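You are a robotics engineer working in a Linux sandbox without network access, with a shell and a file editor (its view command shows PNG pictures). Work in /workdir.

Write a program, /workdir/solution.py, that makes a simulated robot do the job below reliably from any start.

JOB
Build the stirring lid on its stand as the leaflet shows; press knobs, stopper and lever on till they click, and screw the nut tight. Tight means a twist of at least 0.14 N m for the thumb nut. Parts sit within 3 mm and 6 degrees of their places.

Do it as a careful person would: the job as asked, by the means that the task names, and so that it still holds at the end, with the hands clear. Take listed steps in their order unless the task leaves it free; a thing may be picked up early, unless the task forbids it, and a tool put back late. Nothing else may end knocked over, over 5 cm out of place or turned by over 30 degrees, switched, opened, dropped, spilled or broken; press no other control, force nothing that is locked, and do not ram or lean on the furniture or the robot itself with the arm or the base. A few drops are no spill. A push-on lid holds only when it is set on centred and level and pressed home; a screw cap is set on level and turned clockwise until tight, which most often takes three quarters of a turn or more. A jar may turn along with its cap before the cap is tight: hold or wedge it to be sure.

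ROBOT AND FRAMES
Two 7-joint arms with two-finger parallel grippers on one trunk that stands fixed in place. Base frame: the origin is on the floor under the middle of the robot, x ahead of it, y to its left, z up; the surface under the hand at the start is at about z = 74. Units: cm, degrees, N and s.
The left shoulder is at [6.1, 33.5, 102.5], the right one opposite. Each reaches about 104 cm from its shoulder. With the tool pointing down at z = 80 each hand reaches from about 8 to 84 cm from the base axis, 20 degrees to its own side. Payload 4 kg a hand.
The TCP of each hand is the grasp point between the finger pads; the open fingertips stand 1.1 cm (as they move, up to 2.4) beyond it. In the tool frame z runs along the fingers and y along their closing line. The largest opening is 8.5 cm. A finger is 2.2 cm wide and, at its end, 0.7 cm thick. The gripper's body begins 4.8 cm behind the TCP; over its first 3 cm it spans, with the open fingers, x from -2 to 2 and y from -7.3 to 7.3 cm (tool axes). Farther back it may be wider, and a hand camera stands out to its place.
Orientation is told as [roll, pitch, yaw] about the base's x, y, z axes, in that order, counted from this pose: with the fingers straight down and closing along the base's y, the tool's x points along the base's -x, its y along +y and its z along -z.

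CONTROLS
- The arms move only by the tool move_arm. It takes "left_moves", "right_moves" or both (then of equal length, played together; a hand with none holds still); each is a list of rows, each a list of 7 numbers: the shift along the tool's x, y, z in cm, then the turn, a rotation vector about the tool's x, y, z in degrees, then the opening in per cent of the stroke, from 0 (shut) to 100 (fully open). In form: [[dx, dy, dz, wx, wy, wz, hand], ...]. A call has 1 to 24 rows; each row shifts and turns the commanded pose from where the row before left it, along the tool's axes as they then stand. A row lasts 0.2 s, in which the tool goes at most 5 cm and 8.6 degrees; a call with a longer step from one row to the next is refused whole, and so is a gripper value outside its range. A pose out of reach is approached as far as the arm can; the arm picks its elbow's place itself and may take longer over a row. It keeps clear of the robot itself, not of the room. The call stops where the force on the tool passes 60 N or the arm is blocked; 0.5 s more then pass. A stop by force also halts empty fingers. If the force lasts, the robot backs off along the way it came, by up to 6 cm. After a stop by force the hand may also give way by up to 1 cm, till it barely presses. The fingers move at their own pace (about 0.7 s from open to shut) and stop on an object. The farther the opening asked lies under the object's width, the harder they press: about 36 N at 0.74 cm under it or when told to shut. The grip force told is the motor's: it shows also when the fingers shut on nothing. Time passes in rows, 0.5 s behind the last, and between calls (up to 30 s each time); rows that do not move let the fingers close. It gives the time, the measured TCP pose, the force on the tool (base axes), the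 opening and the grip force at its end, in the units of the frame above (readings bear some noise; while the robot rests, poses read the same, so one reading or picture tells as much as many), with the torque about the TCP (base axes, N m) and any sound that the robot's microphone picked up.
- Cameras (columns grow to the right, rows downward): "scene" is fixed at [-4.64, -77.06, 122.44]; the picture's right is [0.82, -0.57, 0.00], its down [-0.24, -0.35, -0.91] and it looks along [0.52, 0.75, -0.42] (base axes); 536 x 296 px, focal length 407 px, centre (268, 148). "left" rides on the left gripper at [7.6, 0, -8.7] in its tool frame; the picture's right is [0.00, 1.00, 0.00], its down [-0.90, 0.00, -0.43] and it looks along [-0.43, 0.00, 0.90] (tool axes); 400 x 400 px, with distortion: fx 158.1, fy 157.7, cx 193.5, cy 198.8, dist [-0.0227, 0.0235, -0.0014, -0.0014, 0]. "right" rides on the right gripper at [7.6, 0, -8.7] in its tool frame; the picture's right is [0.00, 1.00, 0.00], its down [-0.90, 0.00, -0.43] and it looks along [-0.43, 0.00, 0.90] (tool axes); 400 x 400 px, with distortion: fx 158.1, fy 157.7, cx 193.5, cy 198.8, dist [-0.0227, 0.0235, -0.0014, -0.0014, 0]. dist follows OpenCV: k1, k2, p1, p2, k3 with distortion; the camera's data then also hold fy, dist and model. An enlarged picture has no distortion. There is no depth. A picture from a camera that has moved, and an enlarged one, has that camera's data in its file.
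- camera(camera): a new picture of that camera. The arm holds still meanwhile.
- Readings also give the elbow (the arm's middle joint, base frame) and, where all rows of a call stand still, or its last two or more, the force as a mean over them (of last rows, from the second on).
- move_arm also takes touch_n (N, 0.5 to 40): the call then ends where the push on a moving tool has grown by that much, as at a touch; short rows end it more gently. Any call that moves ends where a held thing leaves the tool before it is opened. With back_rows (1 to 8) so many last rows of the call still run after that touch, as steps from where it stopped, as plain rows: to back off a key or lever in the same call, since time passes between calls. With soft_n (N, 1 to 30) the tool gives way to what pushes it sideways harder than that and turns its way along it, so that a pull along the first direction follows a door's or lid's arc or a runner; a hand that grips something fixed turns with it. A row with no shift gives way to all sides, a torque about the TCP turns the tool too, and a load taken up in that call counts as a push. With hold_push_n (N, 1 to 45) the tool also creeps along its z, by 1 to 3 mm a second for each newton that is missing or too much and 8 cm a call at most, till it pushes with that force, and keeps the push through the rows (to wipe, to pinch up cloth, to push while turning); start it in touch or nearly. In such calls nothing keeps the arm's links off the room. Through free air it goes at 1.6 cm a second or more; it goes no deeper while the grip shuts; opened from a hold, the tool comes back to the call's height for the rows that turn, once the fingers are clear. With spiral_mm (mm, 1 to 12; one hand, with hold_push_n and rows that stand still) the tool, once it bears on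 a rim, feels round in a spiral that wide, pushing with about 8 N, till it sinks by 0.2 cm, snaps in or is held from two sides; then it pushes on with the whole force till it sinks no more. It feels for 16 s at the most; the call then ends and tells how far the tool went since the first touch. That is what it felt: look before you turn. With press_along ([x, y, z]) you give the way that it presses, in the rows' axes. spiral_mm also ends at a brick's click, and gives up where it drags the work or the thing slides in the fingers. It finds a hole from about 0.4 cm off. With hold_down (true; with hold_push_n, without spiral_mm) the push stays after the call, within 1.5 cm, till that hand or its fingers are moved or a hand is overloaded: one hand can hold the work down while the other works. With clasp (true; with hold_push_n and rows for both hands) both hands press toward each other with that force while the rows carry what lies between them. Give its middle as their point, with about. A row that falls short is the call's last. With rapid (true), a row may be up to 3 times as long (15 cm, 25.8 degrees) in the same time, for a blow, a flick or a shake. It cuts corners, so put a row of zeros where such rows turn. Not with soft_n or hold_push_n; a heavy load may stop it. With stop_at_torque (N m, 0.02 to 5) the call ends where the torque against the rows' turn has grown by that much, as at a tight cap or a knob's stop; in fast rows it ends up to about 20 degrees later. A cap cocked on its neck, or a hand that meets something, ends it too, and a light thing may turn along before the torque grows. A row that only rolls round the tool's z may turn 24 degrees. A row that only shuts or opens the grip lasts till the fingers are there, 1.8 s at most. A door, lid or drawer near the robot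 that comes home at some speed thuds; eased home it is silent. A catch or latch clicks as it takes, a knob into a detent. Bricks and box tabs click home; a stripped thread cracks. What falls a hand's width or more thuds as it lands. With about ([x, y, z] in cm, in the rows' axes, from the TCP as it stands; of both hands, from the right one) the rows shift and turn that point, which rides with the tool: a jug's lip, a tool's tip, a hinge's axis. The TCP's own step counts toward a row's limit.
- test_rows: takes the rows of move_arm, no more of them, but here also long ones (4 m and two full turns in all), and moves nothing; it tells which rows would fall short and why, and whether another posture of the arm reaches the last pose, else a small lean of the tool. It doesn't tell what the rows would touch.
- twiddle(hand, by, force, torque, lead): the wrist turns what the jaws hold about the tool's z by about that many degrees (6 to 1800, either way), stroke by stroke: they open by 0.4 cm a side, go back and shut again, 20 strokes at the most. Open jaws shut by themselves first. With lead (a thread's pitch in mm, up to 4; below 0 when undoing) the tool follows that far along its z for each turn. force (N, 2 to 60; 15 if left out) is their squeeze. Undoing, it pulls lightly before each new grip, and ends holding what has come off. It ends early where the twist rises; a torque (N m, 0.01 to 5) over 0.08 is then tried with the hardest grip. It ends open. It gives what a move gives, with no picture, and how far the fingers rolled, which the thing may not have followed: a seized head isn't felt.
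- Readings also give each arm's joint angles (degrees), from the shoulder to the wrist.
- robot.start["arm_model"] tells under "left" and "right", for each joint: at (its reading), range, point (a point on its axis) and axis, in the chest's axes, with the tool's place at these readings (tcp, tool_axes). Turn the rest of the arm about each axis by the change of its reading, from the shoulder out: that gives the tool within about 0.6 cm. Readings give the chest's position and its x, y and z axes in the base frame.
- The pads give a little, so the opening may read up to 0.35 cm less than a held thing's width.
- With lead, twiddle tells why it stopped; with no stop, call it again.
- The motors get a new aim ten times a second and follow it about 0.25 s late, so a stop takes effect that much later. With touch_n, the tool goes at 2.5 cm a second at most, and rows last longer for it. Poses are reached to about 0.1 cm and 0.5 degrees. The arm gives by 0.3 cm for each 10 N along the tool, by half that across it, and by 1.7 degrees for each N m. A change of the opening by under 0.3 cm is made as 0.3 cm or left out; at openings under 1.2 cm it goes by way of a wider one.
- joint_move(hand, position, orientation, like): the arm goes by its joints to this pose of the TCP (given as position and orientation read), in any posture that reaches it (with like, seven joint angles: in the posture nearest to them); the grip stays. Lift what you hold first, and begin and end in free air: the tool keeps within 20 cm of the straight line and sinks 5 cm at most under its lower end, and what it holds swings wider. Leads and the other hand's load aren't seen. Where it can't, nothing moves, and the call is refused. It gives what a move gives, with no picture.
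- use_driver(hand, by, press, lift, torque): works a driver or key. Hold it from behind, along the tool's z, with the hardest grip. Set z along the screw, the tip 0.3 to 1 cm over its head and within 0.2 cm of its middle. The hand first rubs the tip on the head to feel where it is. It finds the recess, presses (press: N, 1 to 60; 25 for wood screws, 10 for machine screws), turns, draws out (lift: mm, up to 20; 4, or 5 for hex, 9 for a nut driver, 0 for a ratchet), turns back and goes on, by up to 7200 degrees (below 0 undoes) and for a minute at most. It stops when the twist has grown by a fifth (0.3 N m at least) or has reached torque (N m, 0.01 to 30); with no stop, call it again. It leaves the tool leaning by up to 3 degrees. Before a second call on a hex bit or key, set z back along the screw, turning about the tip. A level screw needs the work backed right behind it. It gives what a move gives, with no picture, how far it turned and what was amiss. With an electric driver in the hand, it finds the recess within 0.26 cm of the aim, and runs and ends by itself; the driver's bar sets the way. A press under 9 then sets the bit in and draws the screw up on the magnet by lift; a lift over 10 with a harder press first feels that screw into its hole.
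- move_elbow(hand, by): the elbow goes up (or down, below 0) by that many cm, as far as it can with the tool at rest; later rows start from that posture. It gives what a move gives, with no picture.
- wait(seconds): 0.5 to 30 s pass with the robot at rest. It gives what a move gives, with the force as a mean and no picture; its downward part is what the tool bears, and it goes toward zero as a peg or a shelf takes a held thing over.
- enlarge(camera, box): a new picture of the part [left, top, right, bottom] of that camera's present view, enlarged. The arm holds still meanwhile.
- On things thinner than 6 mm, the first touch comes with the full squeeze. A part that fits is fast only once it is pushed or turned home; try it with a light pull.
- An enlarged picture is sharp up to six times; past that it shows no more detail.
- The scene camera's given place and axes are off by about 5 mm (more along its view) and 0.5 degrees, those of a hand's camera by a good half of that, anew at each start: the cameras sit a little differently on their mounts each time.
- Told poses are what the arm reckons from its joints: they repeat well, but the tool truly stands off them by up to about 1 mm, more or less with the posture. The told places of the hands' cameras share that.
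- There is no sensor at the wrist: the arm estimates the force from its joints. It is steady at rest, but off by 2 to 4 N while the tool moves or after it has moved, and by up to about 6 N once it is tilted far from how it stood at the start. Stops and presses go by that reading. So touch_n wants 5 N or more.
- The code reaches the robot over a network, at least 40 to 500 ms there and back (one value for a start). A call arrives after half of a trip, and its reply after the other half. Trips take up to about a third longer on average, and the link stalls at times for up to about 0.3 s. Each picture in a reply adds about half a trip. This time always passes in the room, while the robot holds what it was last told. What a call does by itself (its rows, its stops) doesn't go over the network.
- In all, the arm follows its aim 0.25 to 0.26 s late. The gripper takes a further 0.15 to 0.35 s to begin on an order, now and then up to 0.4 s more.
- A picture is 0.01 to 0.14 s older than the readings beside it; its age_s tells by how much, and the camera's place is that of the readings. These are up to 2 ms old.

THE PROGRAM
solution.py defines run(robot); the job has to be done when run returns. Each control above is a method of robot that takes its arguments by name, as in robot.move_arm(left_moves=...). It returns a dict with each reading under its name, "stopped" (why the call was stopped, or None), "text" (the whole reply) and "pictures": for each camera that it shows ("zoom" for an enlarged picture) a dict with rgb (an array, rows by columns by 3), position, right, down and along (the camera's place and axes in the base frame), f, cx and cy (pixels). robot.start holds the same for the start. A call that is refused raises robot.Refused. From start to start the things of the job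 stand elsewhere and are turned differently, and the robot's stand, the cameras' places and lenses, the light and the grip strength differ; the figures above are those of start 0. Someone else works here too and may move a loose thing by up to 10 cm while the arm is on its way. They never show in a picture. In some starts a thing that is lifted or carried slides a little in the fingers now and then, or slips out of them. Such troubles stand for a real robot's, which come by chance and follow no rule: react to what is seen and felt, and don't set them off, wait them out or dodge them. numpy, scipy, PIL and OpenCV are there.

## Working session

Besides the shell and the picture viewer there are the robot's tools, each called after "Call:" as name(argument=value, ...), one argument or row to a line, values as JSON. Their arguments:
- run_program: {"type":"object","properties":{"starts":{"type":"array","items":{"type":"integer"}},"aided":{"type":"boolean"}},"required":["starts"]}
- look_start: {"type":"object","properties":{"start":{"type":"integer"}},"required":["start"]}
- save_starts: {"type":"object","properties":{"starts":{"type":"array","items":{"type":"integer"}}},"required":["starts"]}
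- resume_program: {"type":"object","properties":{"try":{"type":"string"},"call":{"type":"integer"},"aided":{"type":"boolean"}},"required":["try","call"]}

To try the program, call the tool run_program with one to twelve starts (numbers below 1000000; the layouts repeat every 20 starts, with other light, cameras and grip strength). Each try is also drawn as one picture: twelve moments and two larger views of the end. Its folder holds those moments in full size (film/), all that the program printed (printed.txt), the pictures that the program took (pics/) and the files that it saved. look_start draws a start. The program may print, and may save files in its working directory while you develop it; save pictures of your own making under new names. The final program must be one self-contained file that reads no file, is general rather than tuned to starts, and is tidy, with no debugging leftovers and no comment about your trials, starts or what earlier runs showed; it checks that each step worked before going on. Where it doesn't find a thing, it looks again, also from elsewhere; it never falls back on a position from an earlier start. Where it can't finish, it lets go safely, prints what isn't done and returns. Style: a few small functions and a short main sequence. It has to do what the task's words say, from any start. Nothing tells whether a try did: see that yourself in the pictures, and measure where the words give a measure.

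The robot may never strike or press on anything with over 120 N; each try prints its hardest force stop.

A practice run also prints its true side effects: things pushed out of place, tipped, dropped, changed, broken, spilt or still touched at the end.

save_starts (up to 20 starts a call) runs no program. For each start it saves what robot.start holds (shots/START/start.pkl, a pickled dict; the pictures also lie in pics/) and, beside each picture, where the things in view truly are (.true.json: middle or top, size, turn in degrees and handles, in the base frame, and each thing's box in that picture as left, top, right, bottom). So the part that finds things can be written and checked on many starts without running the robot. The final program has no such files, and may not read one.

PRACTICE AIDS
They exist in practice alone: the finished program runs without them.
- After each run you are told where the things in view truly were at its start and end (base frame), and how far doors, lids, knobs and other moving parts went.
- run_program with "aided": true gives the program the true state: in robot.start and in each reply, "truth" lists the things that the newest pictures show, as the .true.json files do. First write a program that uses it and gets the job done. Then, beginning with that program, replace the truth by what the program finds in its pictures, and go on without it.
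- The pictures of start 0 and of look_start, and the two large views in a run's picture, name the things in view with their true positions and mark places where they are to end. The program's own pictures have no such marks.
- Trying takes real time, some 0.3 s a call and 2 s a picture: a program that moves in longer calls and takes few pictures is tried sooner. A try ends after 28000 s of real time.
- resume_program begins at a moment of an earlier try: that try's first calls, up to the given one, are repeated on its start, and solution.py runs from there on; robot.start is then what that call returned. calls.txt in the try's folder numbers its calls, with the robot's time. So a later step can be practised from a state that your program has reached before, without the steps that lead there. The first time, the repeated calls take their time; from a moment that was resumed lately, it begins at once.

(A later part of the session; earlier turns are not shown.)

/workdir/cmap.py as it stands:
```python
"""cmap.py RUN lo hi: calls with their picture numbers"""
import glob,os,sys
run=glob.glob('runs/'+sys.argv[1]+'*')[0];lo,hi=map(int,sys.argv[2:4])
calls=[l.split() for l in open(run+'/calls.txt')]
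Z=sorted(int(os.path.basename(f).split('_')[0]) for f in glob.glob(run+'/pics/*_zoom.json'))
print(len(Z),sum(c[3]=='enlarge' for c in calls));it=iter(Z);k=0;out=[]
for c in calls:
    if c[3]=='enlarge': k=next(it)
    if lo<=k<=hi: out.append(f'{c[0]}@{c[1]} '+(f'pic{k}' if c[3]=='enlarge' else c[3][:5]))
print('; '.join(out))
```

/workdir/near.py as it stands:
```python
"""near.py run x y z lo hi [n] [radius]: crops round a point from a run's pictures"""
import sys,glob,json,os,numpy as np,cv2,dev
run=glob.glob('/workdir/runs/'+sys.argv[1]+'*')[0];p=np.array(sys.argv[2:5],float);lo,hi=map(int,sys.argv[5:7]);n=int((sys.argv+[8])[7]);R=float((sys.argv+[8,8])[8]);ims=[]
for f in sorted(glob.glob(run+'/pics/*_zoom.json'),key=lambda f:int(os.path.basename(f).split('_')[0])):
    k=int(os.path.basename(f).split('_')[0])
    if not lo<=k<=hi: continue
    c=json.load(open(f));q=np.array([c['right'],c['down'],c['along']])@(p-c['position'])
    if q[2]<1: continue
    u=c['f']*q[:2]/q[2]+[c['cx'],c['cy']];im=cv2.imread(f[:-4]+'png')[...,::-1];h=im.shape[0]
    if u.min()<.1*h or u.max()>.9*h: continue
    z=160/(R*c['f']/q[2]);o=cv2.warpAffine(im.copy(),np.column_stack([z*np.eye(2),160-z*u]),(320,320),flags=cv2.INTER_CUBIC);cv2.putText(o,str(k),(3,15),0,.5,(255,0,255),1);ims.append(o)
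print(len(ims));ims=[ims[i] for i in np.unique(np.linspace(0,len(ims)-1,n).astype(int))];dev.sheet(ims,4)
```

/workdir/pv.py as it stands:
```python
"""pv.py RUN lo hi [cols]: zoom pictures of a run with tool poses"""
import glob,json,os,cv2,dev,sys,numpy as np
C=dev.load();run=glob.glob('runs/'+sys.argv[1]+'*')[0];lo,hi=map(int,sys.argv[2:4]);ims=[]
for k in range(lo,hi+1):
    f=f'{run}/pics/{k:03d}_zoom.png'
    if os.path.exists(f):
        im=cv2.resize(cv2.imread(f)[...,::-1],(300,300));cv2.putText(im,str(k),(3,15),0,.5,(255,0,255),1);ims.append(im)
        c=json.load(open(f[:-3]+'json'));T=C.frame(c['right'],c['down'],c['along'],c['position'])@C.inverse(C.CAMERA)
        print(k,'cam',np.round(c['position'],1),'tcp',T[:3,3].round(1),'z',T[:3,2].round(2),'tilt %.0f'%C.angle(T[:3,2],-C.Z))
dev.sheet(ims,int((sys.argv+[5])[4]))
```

```bash
cd /workdir && cat src/j_work.py
```

```text
# --------------------------------------------------------------------------------------- handling

def lower(arm, goal, pace=0.25):
    """Goes down to a pose unless something is touched first; gives how far above it the hand is."""
    arm.move(goal, pace=pace, touch_n=6.0)
    return arm.pose[2, 3] - goal[2, 3]


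def press(arm, force, **options):
    """Bears straight down with a force."""
    arm.rows(np.zeros((3, 6)), hold_push_n=force, press_along=(-Z @ arm.pose[:3, :3]).tolist(), **options)


def locate(bench, thing):
    """Makes sure of where and how a loose part lies, and looks for it if it is gone."""
    def made_out():
        return any(examine(bench, arm, thing) for arm in bench.arms[::1 if thing.middle[1] > 0 else -1])

    if (thing.pose is None or not made_out()) and not any(made_out() for _ in search(bench, thing)):
        raise Trouble(f"the {thing.kind.name} is not to be seen")


def glance(bench, arm, thing, pose):
    """Where a part that should be at a pose is seen from where the hand is, and how well."""
    view = arm.look(apply(pose, thing.shape.middle), thing.shape.radius + 1.0)
    seen, share = refit(thing.shape, pose, [view], SLIDING, blockers=bench.blockers(thing))
    return thing.kind.nearest(seen, pose), share


def apart(thing, a, b):
    """How far a part's middle moves from one pose to another."""
    return np.linalg.norm(apply(a, thing.shape.middle) - apply(b, thing.shape.middle))


def straddle(bench, thing, plan, tool):
    """Lowers the open fingers round a part; round the thin washer, until their tips rest on the top that it lies on."""
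    arm, snug, beyond = plan.arm, round(plan.width + 0.5, 1), 0.0
    arm.move(raised(tool, 2.5))
    gap = bench.relief(thing).gaps(tool[None], hand_points(snug)[0], Relief.EXACT)[0]
    if thing.kind is WASHER and abs(thing.pose[2, 2]) > 0.99 and gap < 0.3:
        arm.grip(snug)
        beyond = max(gap, 0.0) + 0.3
    short = lower(arm, raised(tool, -beyond), 0.15 if beyond else 0.25) - beyond
    if short > 0.3:
        arm.move(raised(tool, 4.0))
        arm.shunned.append(tool)
        raise Trouble(f"the fingers met something beside the {thing.kind.name}")
    if short > 0.12:
        arm.move(raised(tool, short + 0.1))


def close_on(bench, thing, plan):
    """Closes the fingers on a part, after a last look at it from just above."""
    arm, name = plan.arm, thing.kind.name
    arm.grip(plan.start.opening)
    travel(bench, arm, raised(plan.start.part @ plan.grasp, 4.0))
    seen, share = glance(bench, arm, thing, plan.start.part)
    if share < 0.3 or apart(thing, seen, plan.start.part) > 0.5:
        raise Trouble(f"the {name} is not where it was")
    tool = seen @ plan.grasp
    straddle(bench, thing, plan, tool)
    arm.grip(plan.width - 0.3 if thing.kind is SEAL else 0)
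    ahead, _, deeper = difference(arm.pose, tool)[:3]
    arm.held, arm.hold, arm.gripped = thing, shift(ahead, 0, deeper) @ inverse(plan.grasp), arm.width
    thing.pose = None
    if not -plan.play < arm.width - plan.width < 0.25:
        let_go(arm, plan.start.opening)
        arm.shunned.append(tool)
        raise Trouble(f"the {name} was not gripped as planned")


def draw_out(bench, arm):
    """Draws the part in hand out sideways, by the shortest way, if it reaches under the stand's ring or the lid."""
    points = apply(arm.pose @ arm.hold, arm.held.shape.skin)
    if points[:, 2].max() < bench.table + 7 < bench.relief().height(points, Relief.TIGHT).max():
        ways = [shift(*(out * turn(Z, yaw)[:3, 0] + Z)) @ arm.pose for out in range(10) for yaw in range(0, 360, 20)]
        clear = bench.headroom(arm, [raised(way, 2.5) for way in ways]) > 0
        arm.move(ways[0], ways[clear.argmax()], pace=0.5, touch_n=8.0)


def take(bench, thing, plan):
    """Grips a part, lifts it, and makes sure of the hold."""
    close_on(bench, thing, plan)
    draw_out(bench, plan.arm)
    plan.arm.move(raised(plan.arm.pose, 3.5), pace=1.0)
    check_hold(plan.arm)


def turned_fits(shape, pose, view, pivot, most):
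    """Fits of a part in the fingers, from guesses that it has swung between the pads by up to so much, or spun."""
    swings = [(pivot[:3, 1], degrees) for degrees in range(-most, most + 1, 7)]
    for axis, degrees in swings + [(pose[:3, 2], degrees) for degrees in (-14, -7, 7, 14)]:
        guess = about(pivot[:3, 3], turn(axis, degrees)) @ pose
        seen, share = fit(shape, guess, [view], (0.5, 0.05, 0.1, 3, 3, 3), pivot)
        yield seen, share - 0.2 * (abs(degrees) > 20)


def seen_in_hand(kind, pose, view):
    """Where a part is in the fingers: as it was, unless the picture agrees clearly better with a slide or a turn."""
    across, middle = view.tool[:3, 1], apply(view.tool, [0, 0, fingertip(view.width) - 0.5])
    upward = unit(np.cross(across, middle - view.camera[:3, 3]))
    pivot = frame(upward, across, np.cross(upward, across), middle)
    before = fit(kind.shape, pose, [view], (0.01, 0.05, 0.005, 0.05, 0.05, 0.05), pivot, 0.1)[1]
    tries = [refit(kind.shape, pose, [view], (0.5, 0.05, 0.005, 0.05, 0.2, 0.05), pivot)]
    if before < 0.6 and not kind.round:
        tries += turned_fits(kind.shape, pose, view, pivot, 84 if before < 0.4 else 14)
    if before < 0.4 and kind in (LID, LEVER):
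        tries += turned_fits(kind.shape, max(tries, key=lambda pair: pair[1])[0], view, pivot, 14)
    return max([(pose, max(0.45, before + 0.15)), *tries], key=lambda pair: pair[1])[0]


def check_hold(arm):
    """Makes sure that the part is still in the fingers, and of where it is there."""
    thing, pose = arm.held, arm.pose @ arm.hold
    if arm.lost_hold():
        raise Trouble(f"the {thing.kind.name} slipped out of the fingers")
    view = arm.look(apply(pose, thing.shape.middle), thing.shape.radius + 0.5)
    seen = seen_in_hand(thing.kind, pose, view)
    arm.hold = inverse(arm.pose) @ seen
    if np.linalg.norm(difference(pose, seen)[3:]) > 20:
        raise Trouble(f"the {thing.kind.name} has swung round in the fingers")


def let_go(arm, opening):
    """Opens the fingers and lifts them clear."""
    arm.release()
    arm.grip(opening)
    arm.move(raised(arm.pose, 4.0), pace=1.0)


def set_down(bench, plan):
    """Sets the part in hand on the table as planned."""
    arm = plan.arm
    travel(bench, arm, raised(plan.end.part @ inverse(arm.hold), 3.0))
    check_hold(arm)
    tool = plan.end.part @ inverse(arm.hold)
    arm.move(raised(tool, 0.7))
    lower(arm, raised(tool, -0.15), pace=0.12)
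    let_go(arm, plan.end.opening)


def put_away(bench, arm):
    """Sets down on the bare table what a hand holds, lying as it does in the fingers."""
    thing = arm.held
    lift = next(lift for lift in range(1, 60) if bench.headroom(arm, [raised(arm.pose, lift)])[0] > 1.0)
    arm.move(raised(arm.pose, lift), pace=0.5)
    outline = np.vstack([apply(arm.hold, thing.shape.corners), *hand_points(round(arm.width + 1.2, 1))])
    options = []
    for spot, yaw in itertools.product(free_spots(bench, thing), range(0, 360, 30)):
        tool = turn(Z, yaw) @ arm.pose
        tool = shift(*(spot - apply(tool @ arm.hold, thing.shape.middle))) @ tool
        lift = -bench.relief().gaps(tool[None], outline, Relief.EASY)[0]
        if arm.posture(raised(tool, lift)) and arm.posture(raised(tool, lift + 3)):
            options.append((lift + 0.1 * arm.posture(raised(tool, lift))[1], raised(tool, lift)))
    if options:
        travel(bench, arm, raised(min(options, key=lambda option: option[0])[1], 3.0))
    lower(arm, raised(arm.pose, -3.15))
    let_go(arm, arm.width + 1.2)


def fetch(bench, thing, seat):
    """Takes a part so that it can go straight down on its seat, standing it up on the table first if need be."""
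    for _ in range(6):
        plan = plan_seating(bench, thing, seat)
        if plan:
            take(bench, thing, plan)
            return plan
        plan = plan_regrasp(bench, thing) or plan_rough(bench, thing)
        take(bench, thing, plan)
        set_down(bench, plan)
        locate(bench, thing)
    raise Trouble(f"the {thing.kind.name} does not stay upright")


# --------------------------------------------------------------------------------------- building

TIGHT = 0.22
PITCH = 1.25


def sight_base(bench, arm, seat):
    """Looks at what a part goes on, and corrects its place."""
    base = bench.one(seat.base)
    view = arm.look(base.middle, base.shape.radius)
    pose, share = fit(base.shape, base.pose, [view], SLIDING, reach=0.3, blockers=bench.blockers(base))
    if share > 0.3:
        base.pose = pose


def level_with(pose, other):
    """A pose raised or lowered to the height of another."""
    return raised(pose, other[2, 3] - pose[2, 3])


def feel_down(arm, goal, slack):
    """Goes down to a pose, feeling round for the way if stopped more than a slack above it; gives what is left."""
    short = lower(arm, goal, 0.15)
    if short > slack:
        press(arm, 8.0, spiral_mm=4.0)
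        short = lower(arm, level_with(arm.pose, goal), 0.15)
    return short


def insert(bench, seat, plan):
    """Brings the part in hand over its seat and down on it; the nut only as far as it goes without turning."""
    arm = plan.arm
    spin = inverse(bench.seat_pose(seat)) @ plan.end.part

    def tool_at(height):
        return raised(bench.seat_pose(seat) @ spin @ inverse(arm.hold), height)

    travel(bench, arm, tool_at(seat.lead + 2.5))
    entered, arm.clicks = max(seat.lead - 0.8, 0.0), 0
    for ahead in (0.0, 0.18, -0.18, 0.0):
        for height in (seat.lead + 0.6, seat.lead + 0.3):
            sight_base(bench, arm, seat)
            check_hold(arm)
            arm.move(tool_at(height) @ shift(ahead), pace=0.5, touch_n=10.0)
        short = feel_down(arm, tool_at(entered) @ shift(ahead), 0.95 if seat.kind is NUT else 0.33)
        if short < 0.45 and seat.kind is not NUT:
            short = feel_down(arm, level_with(arm.pose, tool_at(0.0)), 0.45)
        astray = apart(arm.held, level_with(arm.pose, tool_at(0.0)) @ arm.hold, tool_at(0.0) @ arm.hold) > 0.55
        if (short < (0.95 if seat.kind is NUT else 0.45) and not astray) or (seat.click and arm.clicks):
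            return
        arm.move(level_with(arm.pose, tool_at(seat.lead + 1.5)), pace=0.5)
    arm.shunned.append(tool_at(0.0))
    raise Trouble(f"the {seat.kind.name} does not go down on its seat")


def nestle(arm, seat_pose):
    """If the shutter rides on the low end wall of its pocket, sets it down ahead and behind until it sinks in."""
    if (arm.pose @ arm.hold)[2, 3] > seat_pose[2, 3] + 0.05:
        sunk = raised(arm.pose, -0.2)
        for ahead in (0.08, -0.08, 0.16, -0.16, 0.24, -0.24, 0.0):
            spot = shift(*(ahead * seat_pose[:3, 0])) @ sunk
            arm.move(raised(arm.pose, 0.3), raised(spot, 0.5), pace=0.5)
            if lower(arm, spot, 0.15) < 0.09:
                return


def screw_down(arm):
    """Turns the nut until the wrist has twice felt it come up tight; tells whether it has."""
    tight = 0
    for _ in range(8):
        reply = arm.call("twiddle", hand=arm.side, by=720, force=15, torque=TIGHT, lead=PITCH)
        tight += "rose to the torque" in reply["text"]
        if tight == 2:
            break
    return tight == 2


def push_home(bench, arm, seat):
    """Presses a part that sits on its pin with the tips of the shut fingers, until it clicks."""
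    opening, top = (0.7, 2.3) if seat.kind is LEVER else (0.0, 2 * seat.kind.shape.middle[2])
    tool = swing(arm.pose[:3, 2], -Z) @ arm.pose
    tool = placed(tool, apply(bench.seat_pose(seat), [0, 0, top + fingertip(opening)]))
    travel(bench, arm, raised(tool, 2.0))
    arm.grip(opening)
    lower(arm, raised(tool, -0.3), 0.15)
    for force in (32.0, 44.0):
        if not arm.clicks:
            press(arm, force)
    arm.move(raised(tool, 3.0), pace=1.0)
    arm.grip(3.0)


def fasten(bench, seat, plan):
    """Nestles, screws or presses the part in hand home, as its kind wants, and lets go of it."""
    arm = plan.arm
    if seat.kind is SHUTTER:
        nestle(arm, bench.seat_pose(seat))
    arm.release()
    tight = seat.kind is not NUT or screw_down(arm)
    if seat.click and seat.kind is not LEVER and not arm.clicks:
        press(arm, 21.0)
    let_go(arm, plan.end.opening)
    if not tight:
        raise Trouble("the thumb nut does not get tight")
    if seat.click and not arm.clicks:
        push_home(bench, arm, seat)


def seen_on_seat(bench, arm, thing, seat):
    """How well pictures from several sides show a part on its seat; not at all if it stands off it."""
    goal = bench.seat_pose(seat)
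    views = look_round(bench, arm, Thing(thing.kind, goal))
    seen, share = refit(thing.shape, goal, views, FREE, blockers=bench.blockers(thing), reaches=(0.4, 0.9))
    slack = 0.3 if thing.kind in (LID, SHUTTER, LINK) else 0.45
    return share * (apart(thing, seen, goal) < slack and angle(seen[:3, 2], Z) < 8)


def confirm(bench, arm, thing, seat):
    """Makes sure that a part is on its seat: by its click, by a glance or, in doubt, from several sides."""
    sight_base(bench, arm, seat)
    thing.pose = goal = bench.seat_pose(seat)
    if seat.click and arm.clicks:
        return
    seen, share = glance(bench, arm, thing, goal)
    if (share < 0.5 or apart(thing, seen, goal) > 0.25) and seen_on_seat(bench, arm, thing, seat) < 0.25:
        raise Trouble(f"the {thing.kind.name} is not seen on its seat")
    if seat.click:
        print(f"No click was heard from the {thing.kind.name}, though it is down on its seat.")


def straighten(bench, kind):
    """Turns a part that is free to swivel on its pin back into line."""
    thing, goal = bench.one(kind), bench.seat_pose(SEAT_OF[kind])
    for _ in range(5):
        views = look_round(bench, bench.arms[0], thing) or look_round(bench, bench.arms[1], thing)
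        fits = [fit(thing.shape, goal @ turn(Z, yaw), views, SLIDING, blockers=bench.blockers(thing))
                for yaw in range(-90, 90, 10)]
        thing.pose = max(fits, key=lambda pair: pair[1])[0]
        askew = wrapped(heading(goal[:3, 0]) - heading(thing.pose[:3, 0]), 180)
        if abs(askew) < 2.5:
            return
        plan = plan_move(bench, thing, [goal], 22, 4.0)
        if not plan:
            break
        with contextlib.suppress(Trouble):
            close_on(bench, thing, plan)
            plan.arm.release()
            plan.arm.move(about(goal[:3, 3], turn(Z, askew)) @ plan.arm.pose)
            let_go(plan.arm, plan.start.opening)
    print(f"The {kind.name} stands askew.")


def recover(bench):
    """Empties the hands, and takes what has fallen to lie on what was under it."""
    for arm in bench.arms:
        for _ in range(3):
            if arm.held and not arm.lost_hold():
                with contextlib.suppress(Trouble):
                    put_away(bench, arm)
        if arm.reading("grasp_force") > 0.5 or arm.held:
            arm.release()
            arm.grip(max(arm.width, arm.gripped) + 1.2)
    for thing in bench.loose():
        corners = apply(thing.pose, thing.shape.corners)
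        floor = bench.relief(thing, *bench.all(PADDLE)).height(corners, Relief.EXACT)
        thing.pose = raised(thing.pose, -max((corners[:, 2] - floor).min(), 0.0))


def fell_home(bench, thing, seat):
    """Whether a part that was lost just over its seat has dropped right on it."""
    goal = bench.seat_pose(seat)
    over = thing.pose is not None and np.linalg.norm((thing.middle - apply(goal, thing.shape.middle))[:2]) < 1.5
    if over and seat.kind is not NUT and seen_on_seat(bench, bench.arms[0], thing, seat) > 0.35:
        thing.pose = goal
    return thing.pose is goal


def mount(bench, thing, seat):
    """Brings a part to its seat and fastens it; one that is there already is not lifted again."""
    goal = bench.seat_pose(seat)
    askew = np.linalg.norm(difference(thing.kind.nearest(thing.pose, goal), goal)[3:])
    there = apart(thing, thing.pose, goal) < (0.65 if seat.kind is NUT else 0.3) and askew < 8
    if there and not seat.click and seat.kind is not NUT:
        return
    plan = there and plan_seating(bench, thing, seat)
    if plan:
        plan.arm.clicks = 0
        close_on(bench, thing, plan)
    else:
        if seat.covers and thing.middle[2] < bench.table + 7:
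            reseat(bench, seat.covers)
        plan = fetch(bench, thing, seat)
        insert(bench, seat, plan)
    fasten(bench, seat, plan)
    confirm(bench, plan.arm, thing, seat)


def install(bench, seat):
    """Mounts a part, beginning anew from wherever it lies if something goes wrong."""
    for arm in bench.arms:
        arm.shunned = []
    for attempt in range(8):
        thing = min((thing for thing in bench.all(seat.kind) if not thing.fitted),
                    key=lambda thing: np.inf if thing.pose is None else -thing.pose[2, 2])
        try:
            if attempt == 0:
                locate(bench, thing)
            elif not fell_home(bench, thing, seat):
                restock(bench)
                locate(bench, thing)
            mount(bench, thing, seat)
        except Trouble as trouble:
            print(f"Trying again, as {trouble}.")
            recover(bench)
        else:
            thing.fitted = True
            return
    raise Defeat(f"the {seat.kind.name} does not get to its place")


def reseat(bench, kind):
    """Puts a part back if it has been jogged off its seat since it was fitted."""
    thing = bench.one(kind)
    if seen_on_seat(bench, bench.arms[0], thing, SEAT_OF[kind]) < 0.5:
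        thing.fitted = False
        install(bench, SEAT_OF[kind])


def build(bench):
    """Goes through the leaflet's steps; the lever swivels until the link holds it, and the nut drags the bar round."""
    for seat in SEATS:
        install(bench, seat)
        if seat.kind is LEVER:
            straighten(bench, LEVER)
    straighten(bench, BAR)
    straighten(bench, LEVER)
    reseat(bench, LINK)


def run(robot):
    bench = Bench(robot)
    try:
        survey(bench)
        build(bench)
    except (Trouble, Defeat) as trouble:
        left = [thing.kind.name for thing in bench.things if thing.kind not in FIXTURES and not thing.fitted]
        print(f"Stopped, as {trouble}. Not fitted: {', '.join(left) or 'every part'}.")
    for arm in bench.arms:
        with contextlib.suppress(Trouble):
            park(bench, arm)
```

```bash
cd /workdir && python cmap.py 061_start93 0 5000 | tr ';' '\n' | awk '{printf "%s;", $0} END{print ""}' | cut -c1-20 ; ls runs/061_start93 runs/061_start93/film; python near.py 061_start93 54.5 13.5 85.5 600 5000 20 3.5
```

```text
465 465;1@1.9 joint;
runs/061_start93:
calls.txt
film
film.png
pics
printed.txt
solution.py

runs/061_start93/film:
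00_0s.png
01_53s.png
02_98s.png
03_189s.png
04_296s.png
05_414s.png
06_640s.png
07_835s.png
08_1026s.png
09_1264s.png
10_1484s.png
11_1759s.png
79
```

View /workdir/v/a.png

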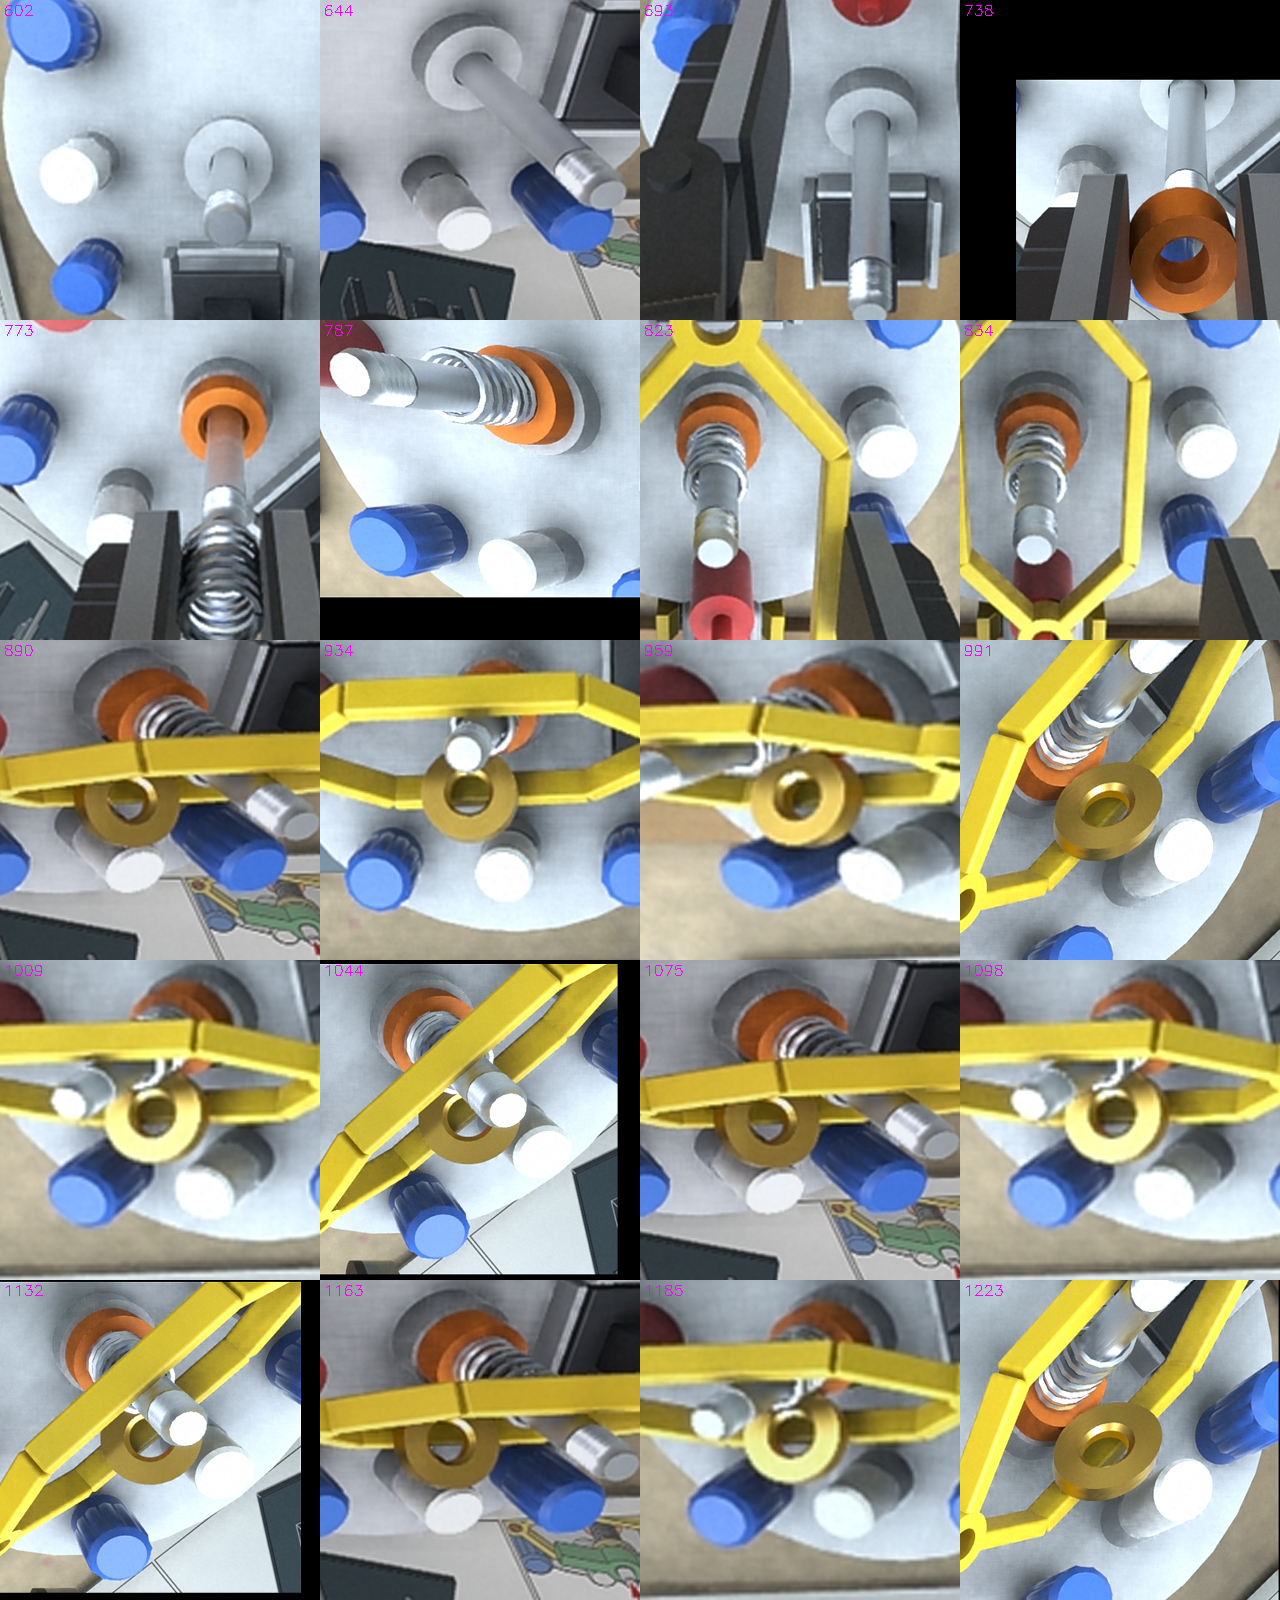

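```bash
cd /workdir && python cmap.py 061_start93 834 892; python pv.py 061_start93 836 890 5; cat src/d_arm.py
```

```text
465 465
778@1201.7 pic834; 779@1201.9 pic835; 780@1204.9 joint; 781@1205.9 move_; 782@1208.7 joint; 783@1211.5 joint; 784@1212.4 move_; 785@1212.5 pic841; 786@1214.0 move_; 787@1214.1 pic843; 788@1218.0 joint; 789@1219.0 move_; 790@1219.1 pic846; 791@1223.5 move_; 792@1227.3 joint; 793@1228.2 move_; 794@1228.3 pic850; 795@1229.4 move_; 796@1230.4 move_; 797@1235.0 move_; 798@1236.2 move_; 799@1237.8 move_; 800@1237.8 pic856; 801@1239.7 move_; 802@1242.4 joint; 803@1243.6 move_; 804@1245.9 joint; 805@1248.0 joint; 806@1249.0 move_; 807@1251.2 joint; 808@1253.4 joint; 809@1254.3 move_; 810@1254.5 pic866; 811@1254.7 pic867; 812@1254.8 pic868; 813@1254.9 pic869; 814@1255.0 pic870; 815@1255.1 pic871; 816@1257.6 joint; 817@1258.6 move_; 818@1258.7 pic874; 819@1258.8 pic875; 820@1258.9 pic876; 821@1259.2 pic877; 822@1259.2 pic878; 823@1259.4 pic879; 824@1261.1 move_; 825@1263.8 joint; 826@1265.7 joint; 827@1267.4 move_; 828@1267.4 pic885; 829@1267.5 pic886; 830@1267.6 pic887; 831@1267.8 pic888; 832@1267.9 pic889; 833@1268.0 pic890; 834@1269.9 move_; 835@1269.9 pic892
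841 cam [50.9  6.6 91.6] tcp [55.7 -1.7 85.2] z [ 0.13 -0.23 -0.96] tilt 15
843 cam [43.6 -2.5 91.9] tcp [47.5 -9.1 83.2] z [ 0.01  0.   -1.  ] tilt 0
846 cam [ 50.8 -11.8  91.5] tcp [ 58.2 -13.8  82.9] z [ 0. -0. -1.] tilt 0
850 cam [48.8  4.1 91.2] tcp [52.4 -2.6 82.4] z [-0. -0. -1.] tilt 0
856 cam [48.7  4.  90.2] tcp [52.4 -2.6 81.5] z [ 0.    0.01 -1.  ] tilt 0
866 cam [ 42.8  30.  114.1] tcp [ 50.4  30.1 105.4] z [ 0. -0. -1.] tilt 0
867 cam [ 42.8  30.  114.1] tcp [ 50.4  30.1 105.4] z [ 0. -0. -1.] tilt 0
868 cam [ 42.8  30.  114.1] tcp [ 50.4  30.1 105.4] z [ 0. -0. -1.] tilt 0
869 cam [ 42.8  30.  114.1] tcp [ 50.4  30.1 105.4] z [ 0. -0. -1.] tilt 0
870 cam [ 42.8  30.  114.1] tcp [ 50.4  30.1 105.4] z [ 0. -0. -1.] tilt 0
871 cam [ 42.8  30.  114. ] tcp [ 50.4  30.1 105.4] z [ 0. -0. -1.] tilt 0
874 cam [ 42.8  46.  114. ] tcp [ 50.5  46.  105.4] z [ 0.01  0.   -1.  ] tilt 0
875 cam [ 42.8  46.  114. ] tcp [ 50.5  46.  105.4] z [ 0.01  0.   -1.  ] tilt 0
876 cam [ 42.8  46.  114. ] tcp [ 50.5  46.  105.4] z [ 0.01  0.   -1.  ] tilt 0
877 cam [ 42.8  46.  114. ] tcp [ 50.5  46.  105.4] z [ 0.01  0.   -1.  ] tilt 0
878 cam [ 42.8  46.  114. ] tcp [ 50.5  46.  105.4] z [ 0.01  0.   -1.  ] tilt 0
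879 cam [ 42.8  46.  114. ] tcp [ 50.5  46.  105.4] z [ 0.01  0.   -1.  ] tilt 0
885 cam [ 42.8  -1.9 103.9] tcp [50.5 -2.  95.2] z [ 0. -0. -1.] tilt 0
886 cam [ 42.8  -1.9 103.9] tcp [50.5 -2.  95.2] z [ 0. -0. -1.] tilt 0
887 cam [ 42.8  -1.9 103.9] tcp [50.5 -2.  95.2] z [ 0. -0. -1.] tilt 0
888 cam [ 42.8  -1.9 103.9] tcp [50.5 -2.  95.2] z [ 0. -0. -1.] tilt 0
889 cam [ 42.8  -1.9 103.9] tcp [50.5 -2.  95.2] z [ 0. -0. -1.] tilt 0
890 cam [ 42.8  -1.9 103.9] tcp [50.5 -2.  95.2] z [ 0. -0. -1.] tilt 0

# ------------------------------------------------------------------------------------------- arms

STROKE = 8.5
DOWN = np.diag([-1.0, 1.0, -1.0, 1.0])
CAMERA = frame(Y, [-0.9026, 0, -0.4304], [-0.4304, 0, 0.9026], [7.6, 0, -8.7])


class Kinematics:
    """Postures of a seven-joint arm, from the robot's own model of it."""

    def __init__(self, model, chest, outward):
        self.points = np.array(model["point"]) + chest
        self.axes = np.array(model["axis"])
        self.at = np.array(model["at"])
        self.range = np.array(model["range"])
        self.tool = frame(*model["tool_axes"], np.array(model["tcp"]) + chest)
        self.outward = outward
        straight = self.links(np.zeros(7))
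        axes = np.array([link[:3, :3] @ axis for link, axis in zip(straight, self.axes)])
        self.signs = np.sign(np.where(np.arange(7) % 2, axes[:, 1], axes[:, 2]))
        self.straight_tool = (straight[-1] @ self.tool)[:3, :3]
        self.shoulder = np.r_[self.points[0, :2], self.points[1, 2]]
        ends = [self.shoulder, self.points[3], self.points[5], self.tool[:3, 3]]
        self.lengths = np.linalg.norm(np.diff(ends, axis=0), axis=1)

    def links(self, joints):
        turns = map(turn, unit(self.axes), joints - self.at)
        return list(itertools.accumulate(map(about, self.points, turns), np.matmul))

    def pose(self, joints):
        return self.links(joints)[-1] @ self.tool

    def follow(self, joints, tool):
        """The posture that an arm comes to when it goes from some joint angles straight to a pose."""
        for _ in range(4):
            now = self.pose(joints)
            rates = np.column_stack([difference(now, self.pose(joints + way)) for way in np.eye(7)])
            joints = joints + np.linalg.lstsq(rates, difference(now, tool), rcond=0.01)[0]
        return joints

    def postures(self, tool):
        """The elbow-up postures that reach a pose, and how awkward each is."""
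        upper, fore, hand = self.lengths
        wrist = tool[:3, 3] - hand * tool[:3, 2]
        span = np.linalg.norm(wrist - self.shoulder)
        crowded = np.linalg.norm(wrist - [self.shoulder * [1, -1, 1], [-3, 0, 112]], axis=1).min() < 15
        if crowded or not (1.0 + abs(upper - fore) < span < upper + fore - 1.5 and -25 < wrist[1] * self.outward < 52):
            return np.zeros((0, 7)), np.zeros(0)
        along = unit(wrist - self.shoulder)
        side = unit(np.cross(Z, along))
        share = (span ** 2 + upper ** 2 - fore ** 2) / (2 * span)
        swivel = np.arange(-30.0, 51.0, 5.0)
        out = (np.outer(np.cos(np.radians(swivel)), np.cross(along, side))
               + np.outer(np.sin(np.radians(swivel)), side * self.outward))
        elbow = share * along + np.sqrt(upper ** 2 - share ** 2) * out
        z = unit(elbow)
        y = unit(np.cross(z, span * along - elbow))
        arm = np.stack([np.cross(y, z), y, z], axis=2)
        bend = angle(elbow[0], span * along - elbow[0])
        hand = (arm @ turn(Y, bend)[:3, :3]).transpose(0, 2, 1) @ tool[:3, :3] @ self.straight_tool.T
        joints = self.signs * np.column_stack([euler_zyz(arm), np.full(len(z), bend), euler_zyz(hand)])
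        room = np.minimum(joints - self.range[:, 0], self.range[:, 1] - joints)
        room = np.column_stack([room + [0, 0, 0, 3, 0, 0, 0], abs(joints[:, 5]) - 8])
        cost = (np.clip(1 - room / 25, 0, None) ** 2).sum(axis=1) * 3 + ((swivel - 5) / 40) ** 2
        sideways = (self.shoulder + elbow)[:, 1] * self.outward
        good = (room.min(axis=1) > 7) & (sideways < 50) & (sideways > -8)
        return joints[good], cost[good]


def euler_zyz(turns):
    return np.degrees(np.column_stack([np.arctan2(turns[:, 1, 2], turns[:, 0, 2]),
                                       np.arccos(np.clip(turns[:, 2, 2], -1, 1)),
                                       np.arctan2(turns[:, 2, 1], -turns[:, 2, 0])]))


class Arm:
    """One arm with its gripper and its camera.

    `mount`, `skew` and `balance` correct the camera's told place, the hand's told axes and the colours.
    `held` is the thing in the fingers and `hold` its pose in the tool frame; `shunned` are poses that did not work.
    """

    def __init__(self, robot, side, readings):
        self.robot, self.side, self.readings = robot, side, readings
        self.outward = 1 if side == "left" else -1
        self.kinematics = Kinematics(robot.start["arm_model"][side], robot.start["chest position"], self.outward)
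        self.opening = STROKE
        self.mount, self.skew, self.balance = IDENTITY, IDENTITY, np.ones(3)
        self.held, self.hold, self.gripped = None, None, 0.0
        self.clicks, self.shunned = 0, []

    def reading(self, name):
        return np.array(self.readings[f"{self.side}_{name}"])

    @property
    def told(self):
        tool = np.eye(4)
        tool[:3, :3] = Rotation.from_euler("xyz", self.reading("orientation"), degrees=True).as_matrix()
        return placed(tool @ DOWN, self.reading("position"))

    @property
    def pose(self):
        return self.told @ self.skew

    @property
    def width(self):
        return float(self.reading("gripper_width"))

    def call(self, name, **arguments):
        """Uses one of the robot's controls, and takes note of the readings, of clicks and of a slip."""
        try:
            reply = getattr(self.robot, name)(**arguments)
        except self.robot.Refused as refusal:
            raise Refusal(f"the robot refused a move: {refusal}") from None
        self.readings.update(reply)
        self.clicks += "snap" in reply["text"]
        if self.held and "left the tool" in (reply["stopped"] or ""):
            raise Trouble(f"the {self.held.kind.name} slipped in the fingers")
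        return reply

    def lost_hold(self):
        return self.width < self.gripped - 0.5 or self.reading("grasp_force") < 0.5

    def release(self):
        """Notes that the part in the fingers stays where it now is."""
        if self.held:
            self.held.pose, self.held = self.pose @ self.hold, None

    def rows(self, steps, **options):
        """Plays steps of the tool; gives the last reply."""
        rows = [[*map(float, step), 100 * self.opening / STROKE] for step in steps]
        for first in range(0, len(rows), 24):
            reply = self.call("move_arm", **{f"{self.side}_moves": rows[first:first + 24]}, **options)
            if reply["stopped"]:
                break
        return reply

    def move(self, *goals, pace=4.0, **options):
        """Goes in straight lines, at most `pace` cm a row, and comes to rest at each goal."""
        steps, now = [], self.told
        for goal in goals:
            start, whole = now, difference(now, goal @ inverse(self.skew))
            count = int(max(np.linalg.norm(whole[:3]) / pace, np.linalg.norm(whole[3:]) / 8.0)) + 1
            for done in range(1, count + 1):
                after = stepped(start, whole * done / count)
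                steps.append(difference(now, after))
                now = after
            steps.append(np.zeros(6))
        return self.rows(steps, **options)

    def grip(self, opening):
        self.opening = float(np.clip(opening, 0, STROKE))
        return self.rows([np.zeros(6)])

    def posture(self, tool):
        """The best posture for a pose and its cost, or None if the pose is out of reach or shunned."""
        joints, cost = self.kinematics.postures(tool)
        failed = any(distance(tool, pose) < 4 and abs(tool - pose)[:3, :3].max() < 0.3 for pose in self.shunned)
        if failed or not len(joints):
            return None
        cost = cost + (((joints - self.reading("joint angles")) / 200) ** 2).sum(axis=1)
        return joints[cost.argmin()], cost.min()

    def swing_to(self, tool, joints):
        angles = Rotation.from_matrix((tool @ DOWN)[:3, :3]).as_euler("xyz", degrees=True)
        return self.call("joint_move", hand=self.side, position=tool[:3, 3].tolist(),
                         orientation=angles.tolist(), like=joints.tolist())

    def look(self, point, radius):
        """An enlarged picture of what lies within the radius of a point."""
        seen = apply(inverse(self.told @ CAMERA @ self.mount), point)
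        slope = seen[:2] / seen[2]
        half = np.clip(158 * radius / seen[2] * np.sqrt(1 + slope @ slope), 33, 199)
        middle = np.clip([193.5, 198.8] + 158 * slope, half, 400 - half)
        return View(self.picture(*(middle - half), *(middle + half)), self)

    def panorama(self):
        """One sharp picture of all that lies ahead of the fingers, put together from enlarged ones."""
        whole, focal, centre = np.zeros((800, 1160, 3), np.uint8), 495.0, np.array([580.0, 600.0])
        for left, top in itertools.product((0, 128, 256), (0, 128)):
            tile = self.picture(left, top, left + 136, top + 136)
            zoom = focal / tile["f"]
            onto = np.column_stack([zoom * np.eye(2), centre - zoom * np.array([tile["cx"], tile["cy"]])])
            cv2.warpAffine(tile["rgb"], onto, whole.shape[1::-1], whole, borderMode=cv2.BORDER_TRANSPARENT)
        return View({**tile, "rgb": whole, "f": focal, "cx": centre[0], "cy": centre[1]}, self)

    def picture(self, *box):
        return self.call("enlarge", camera=self.side, box=[int(round(edge)) for edge in box])["pictures"]["zoom"]
```

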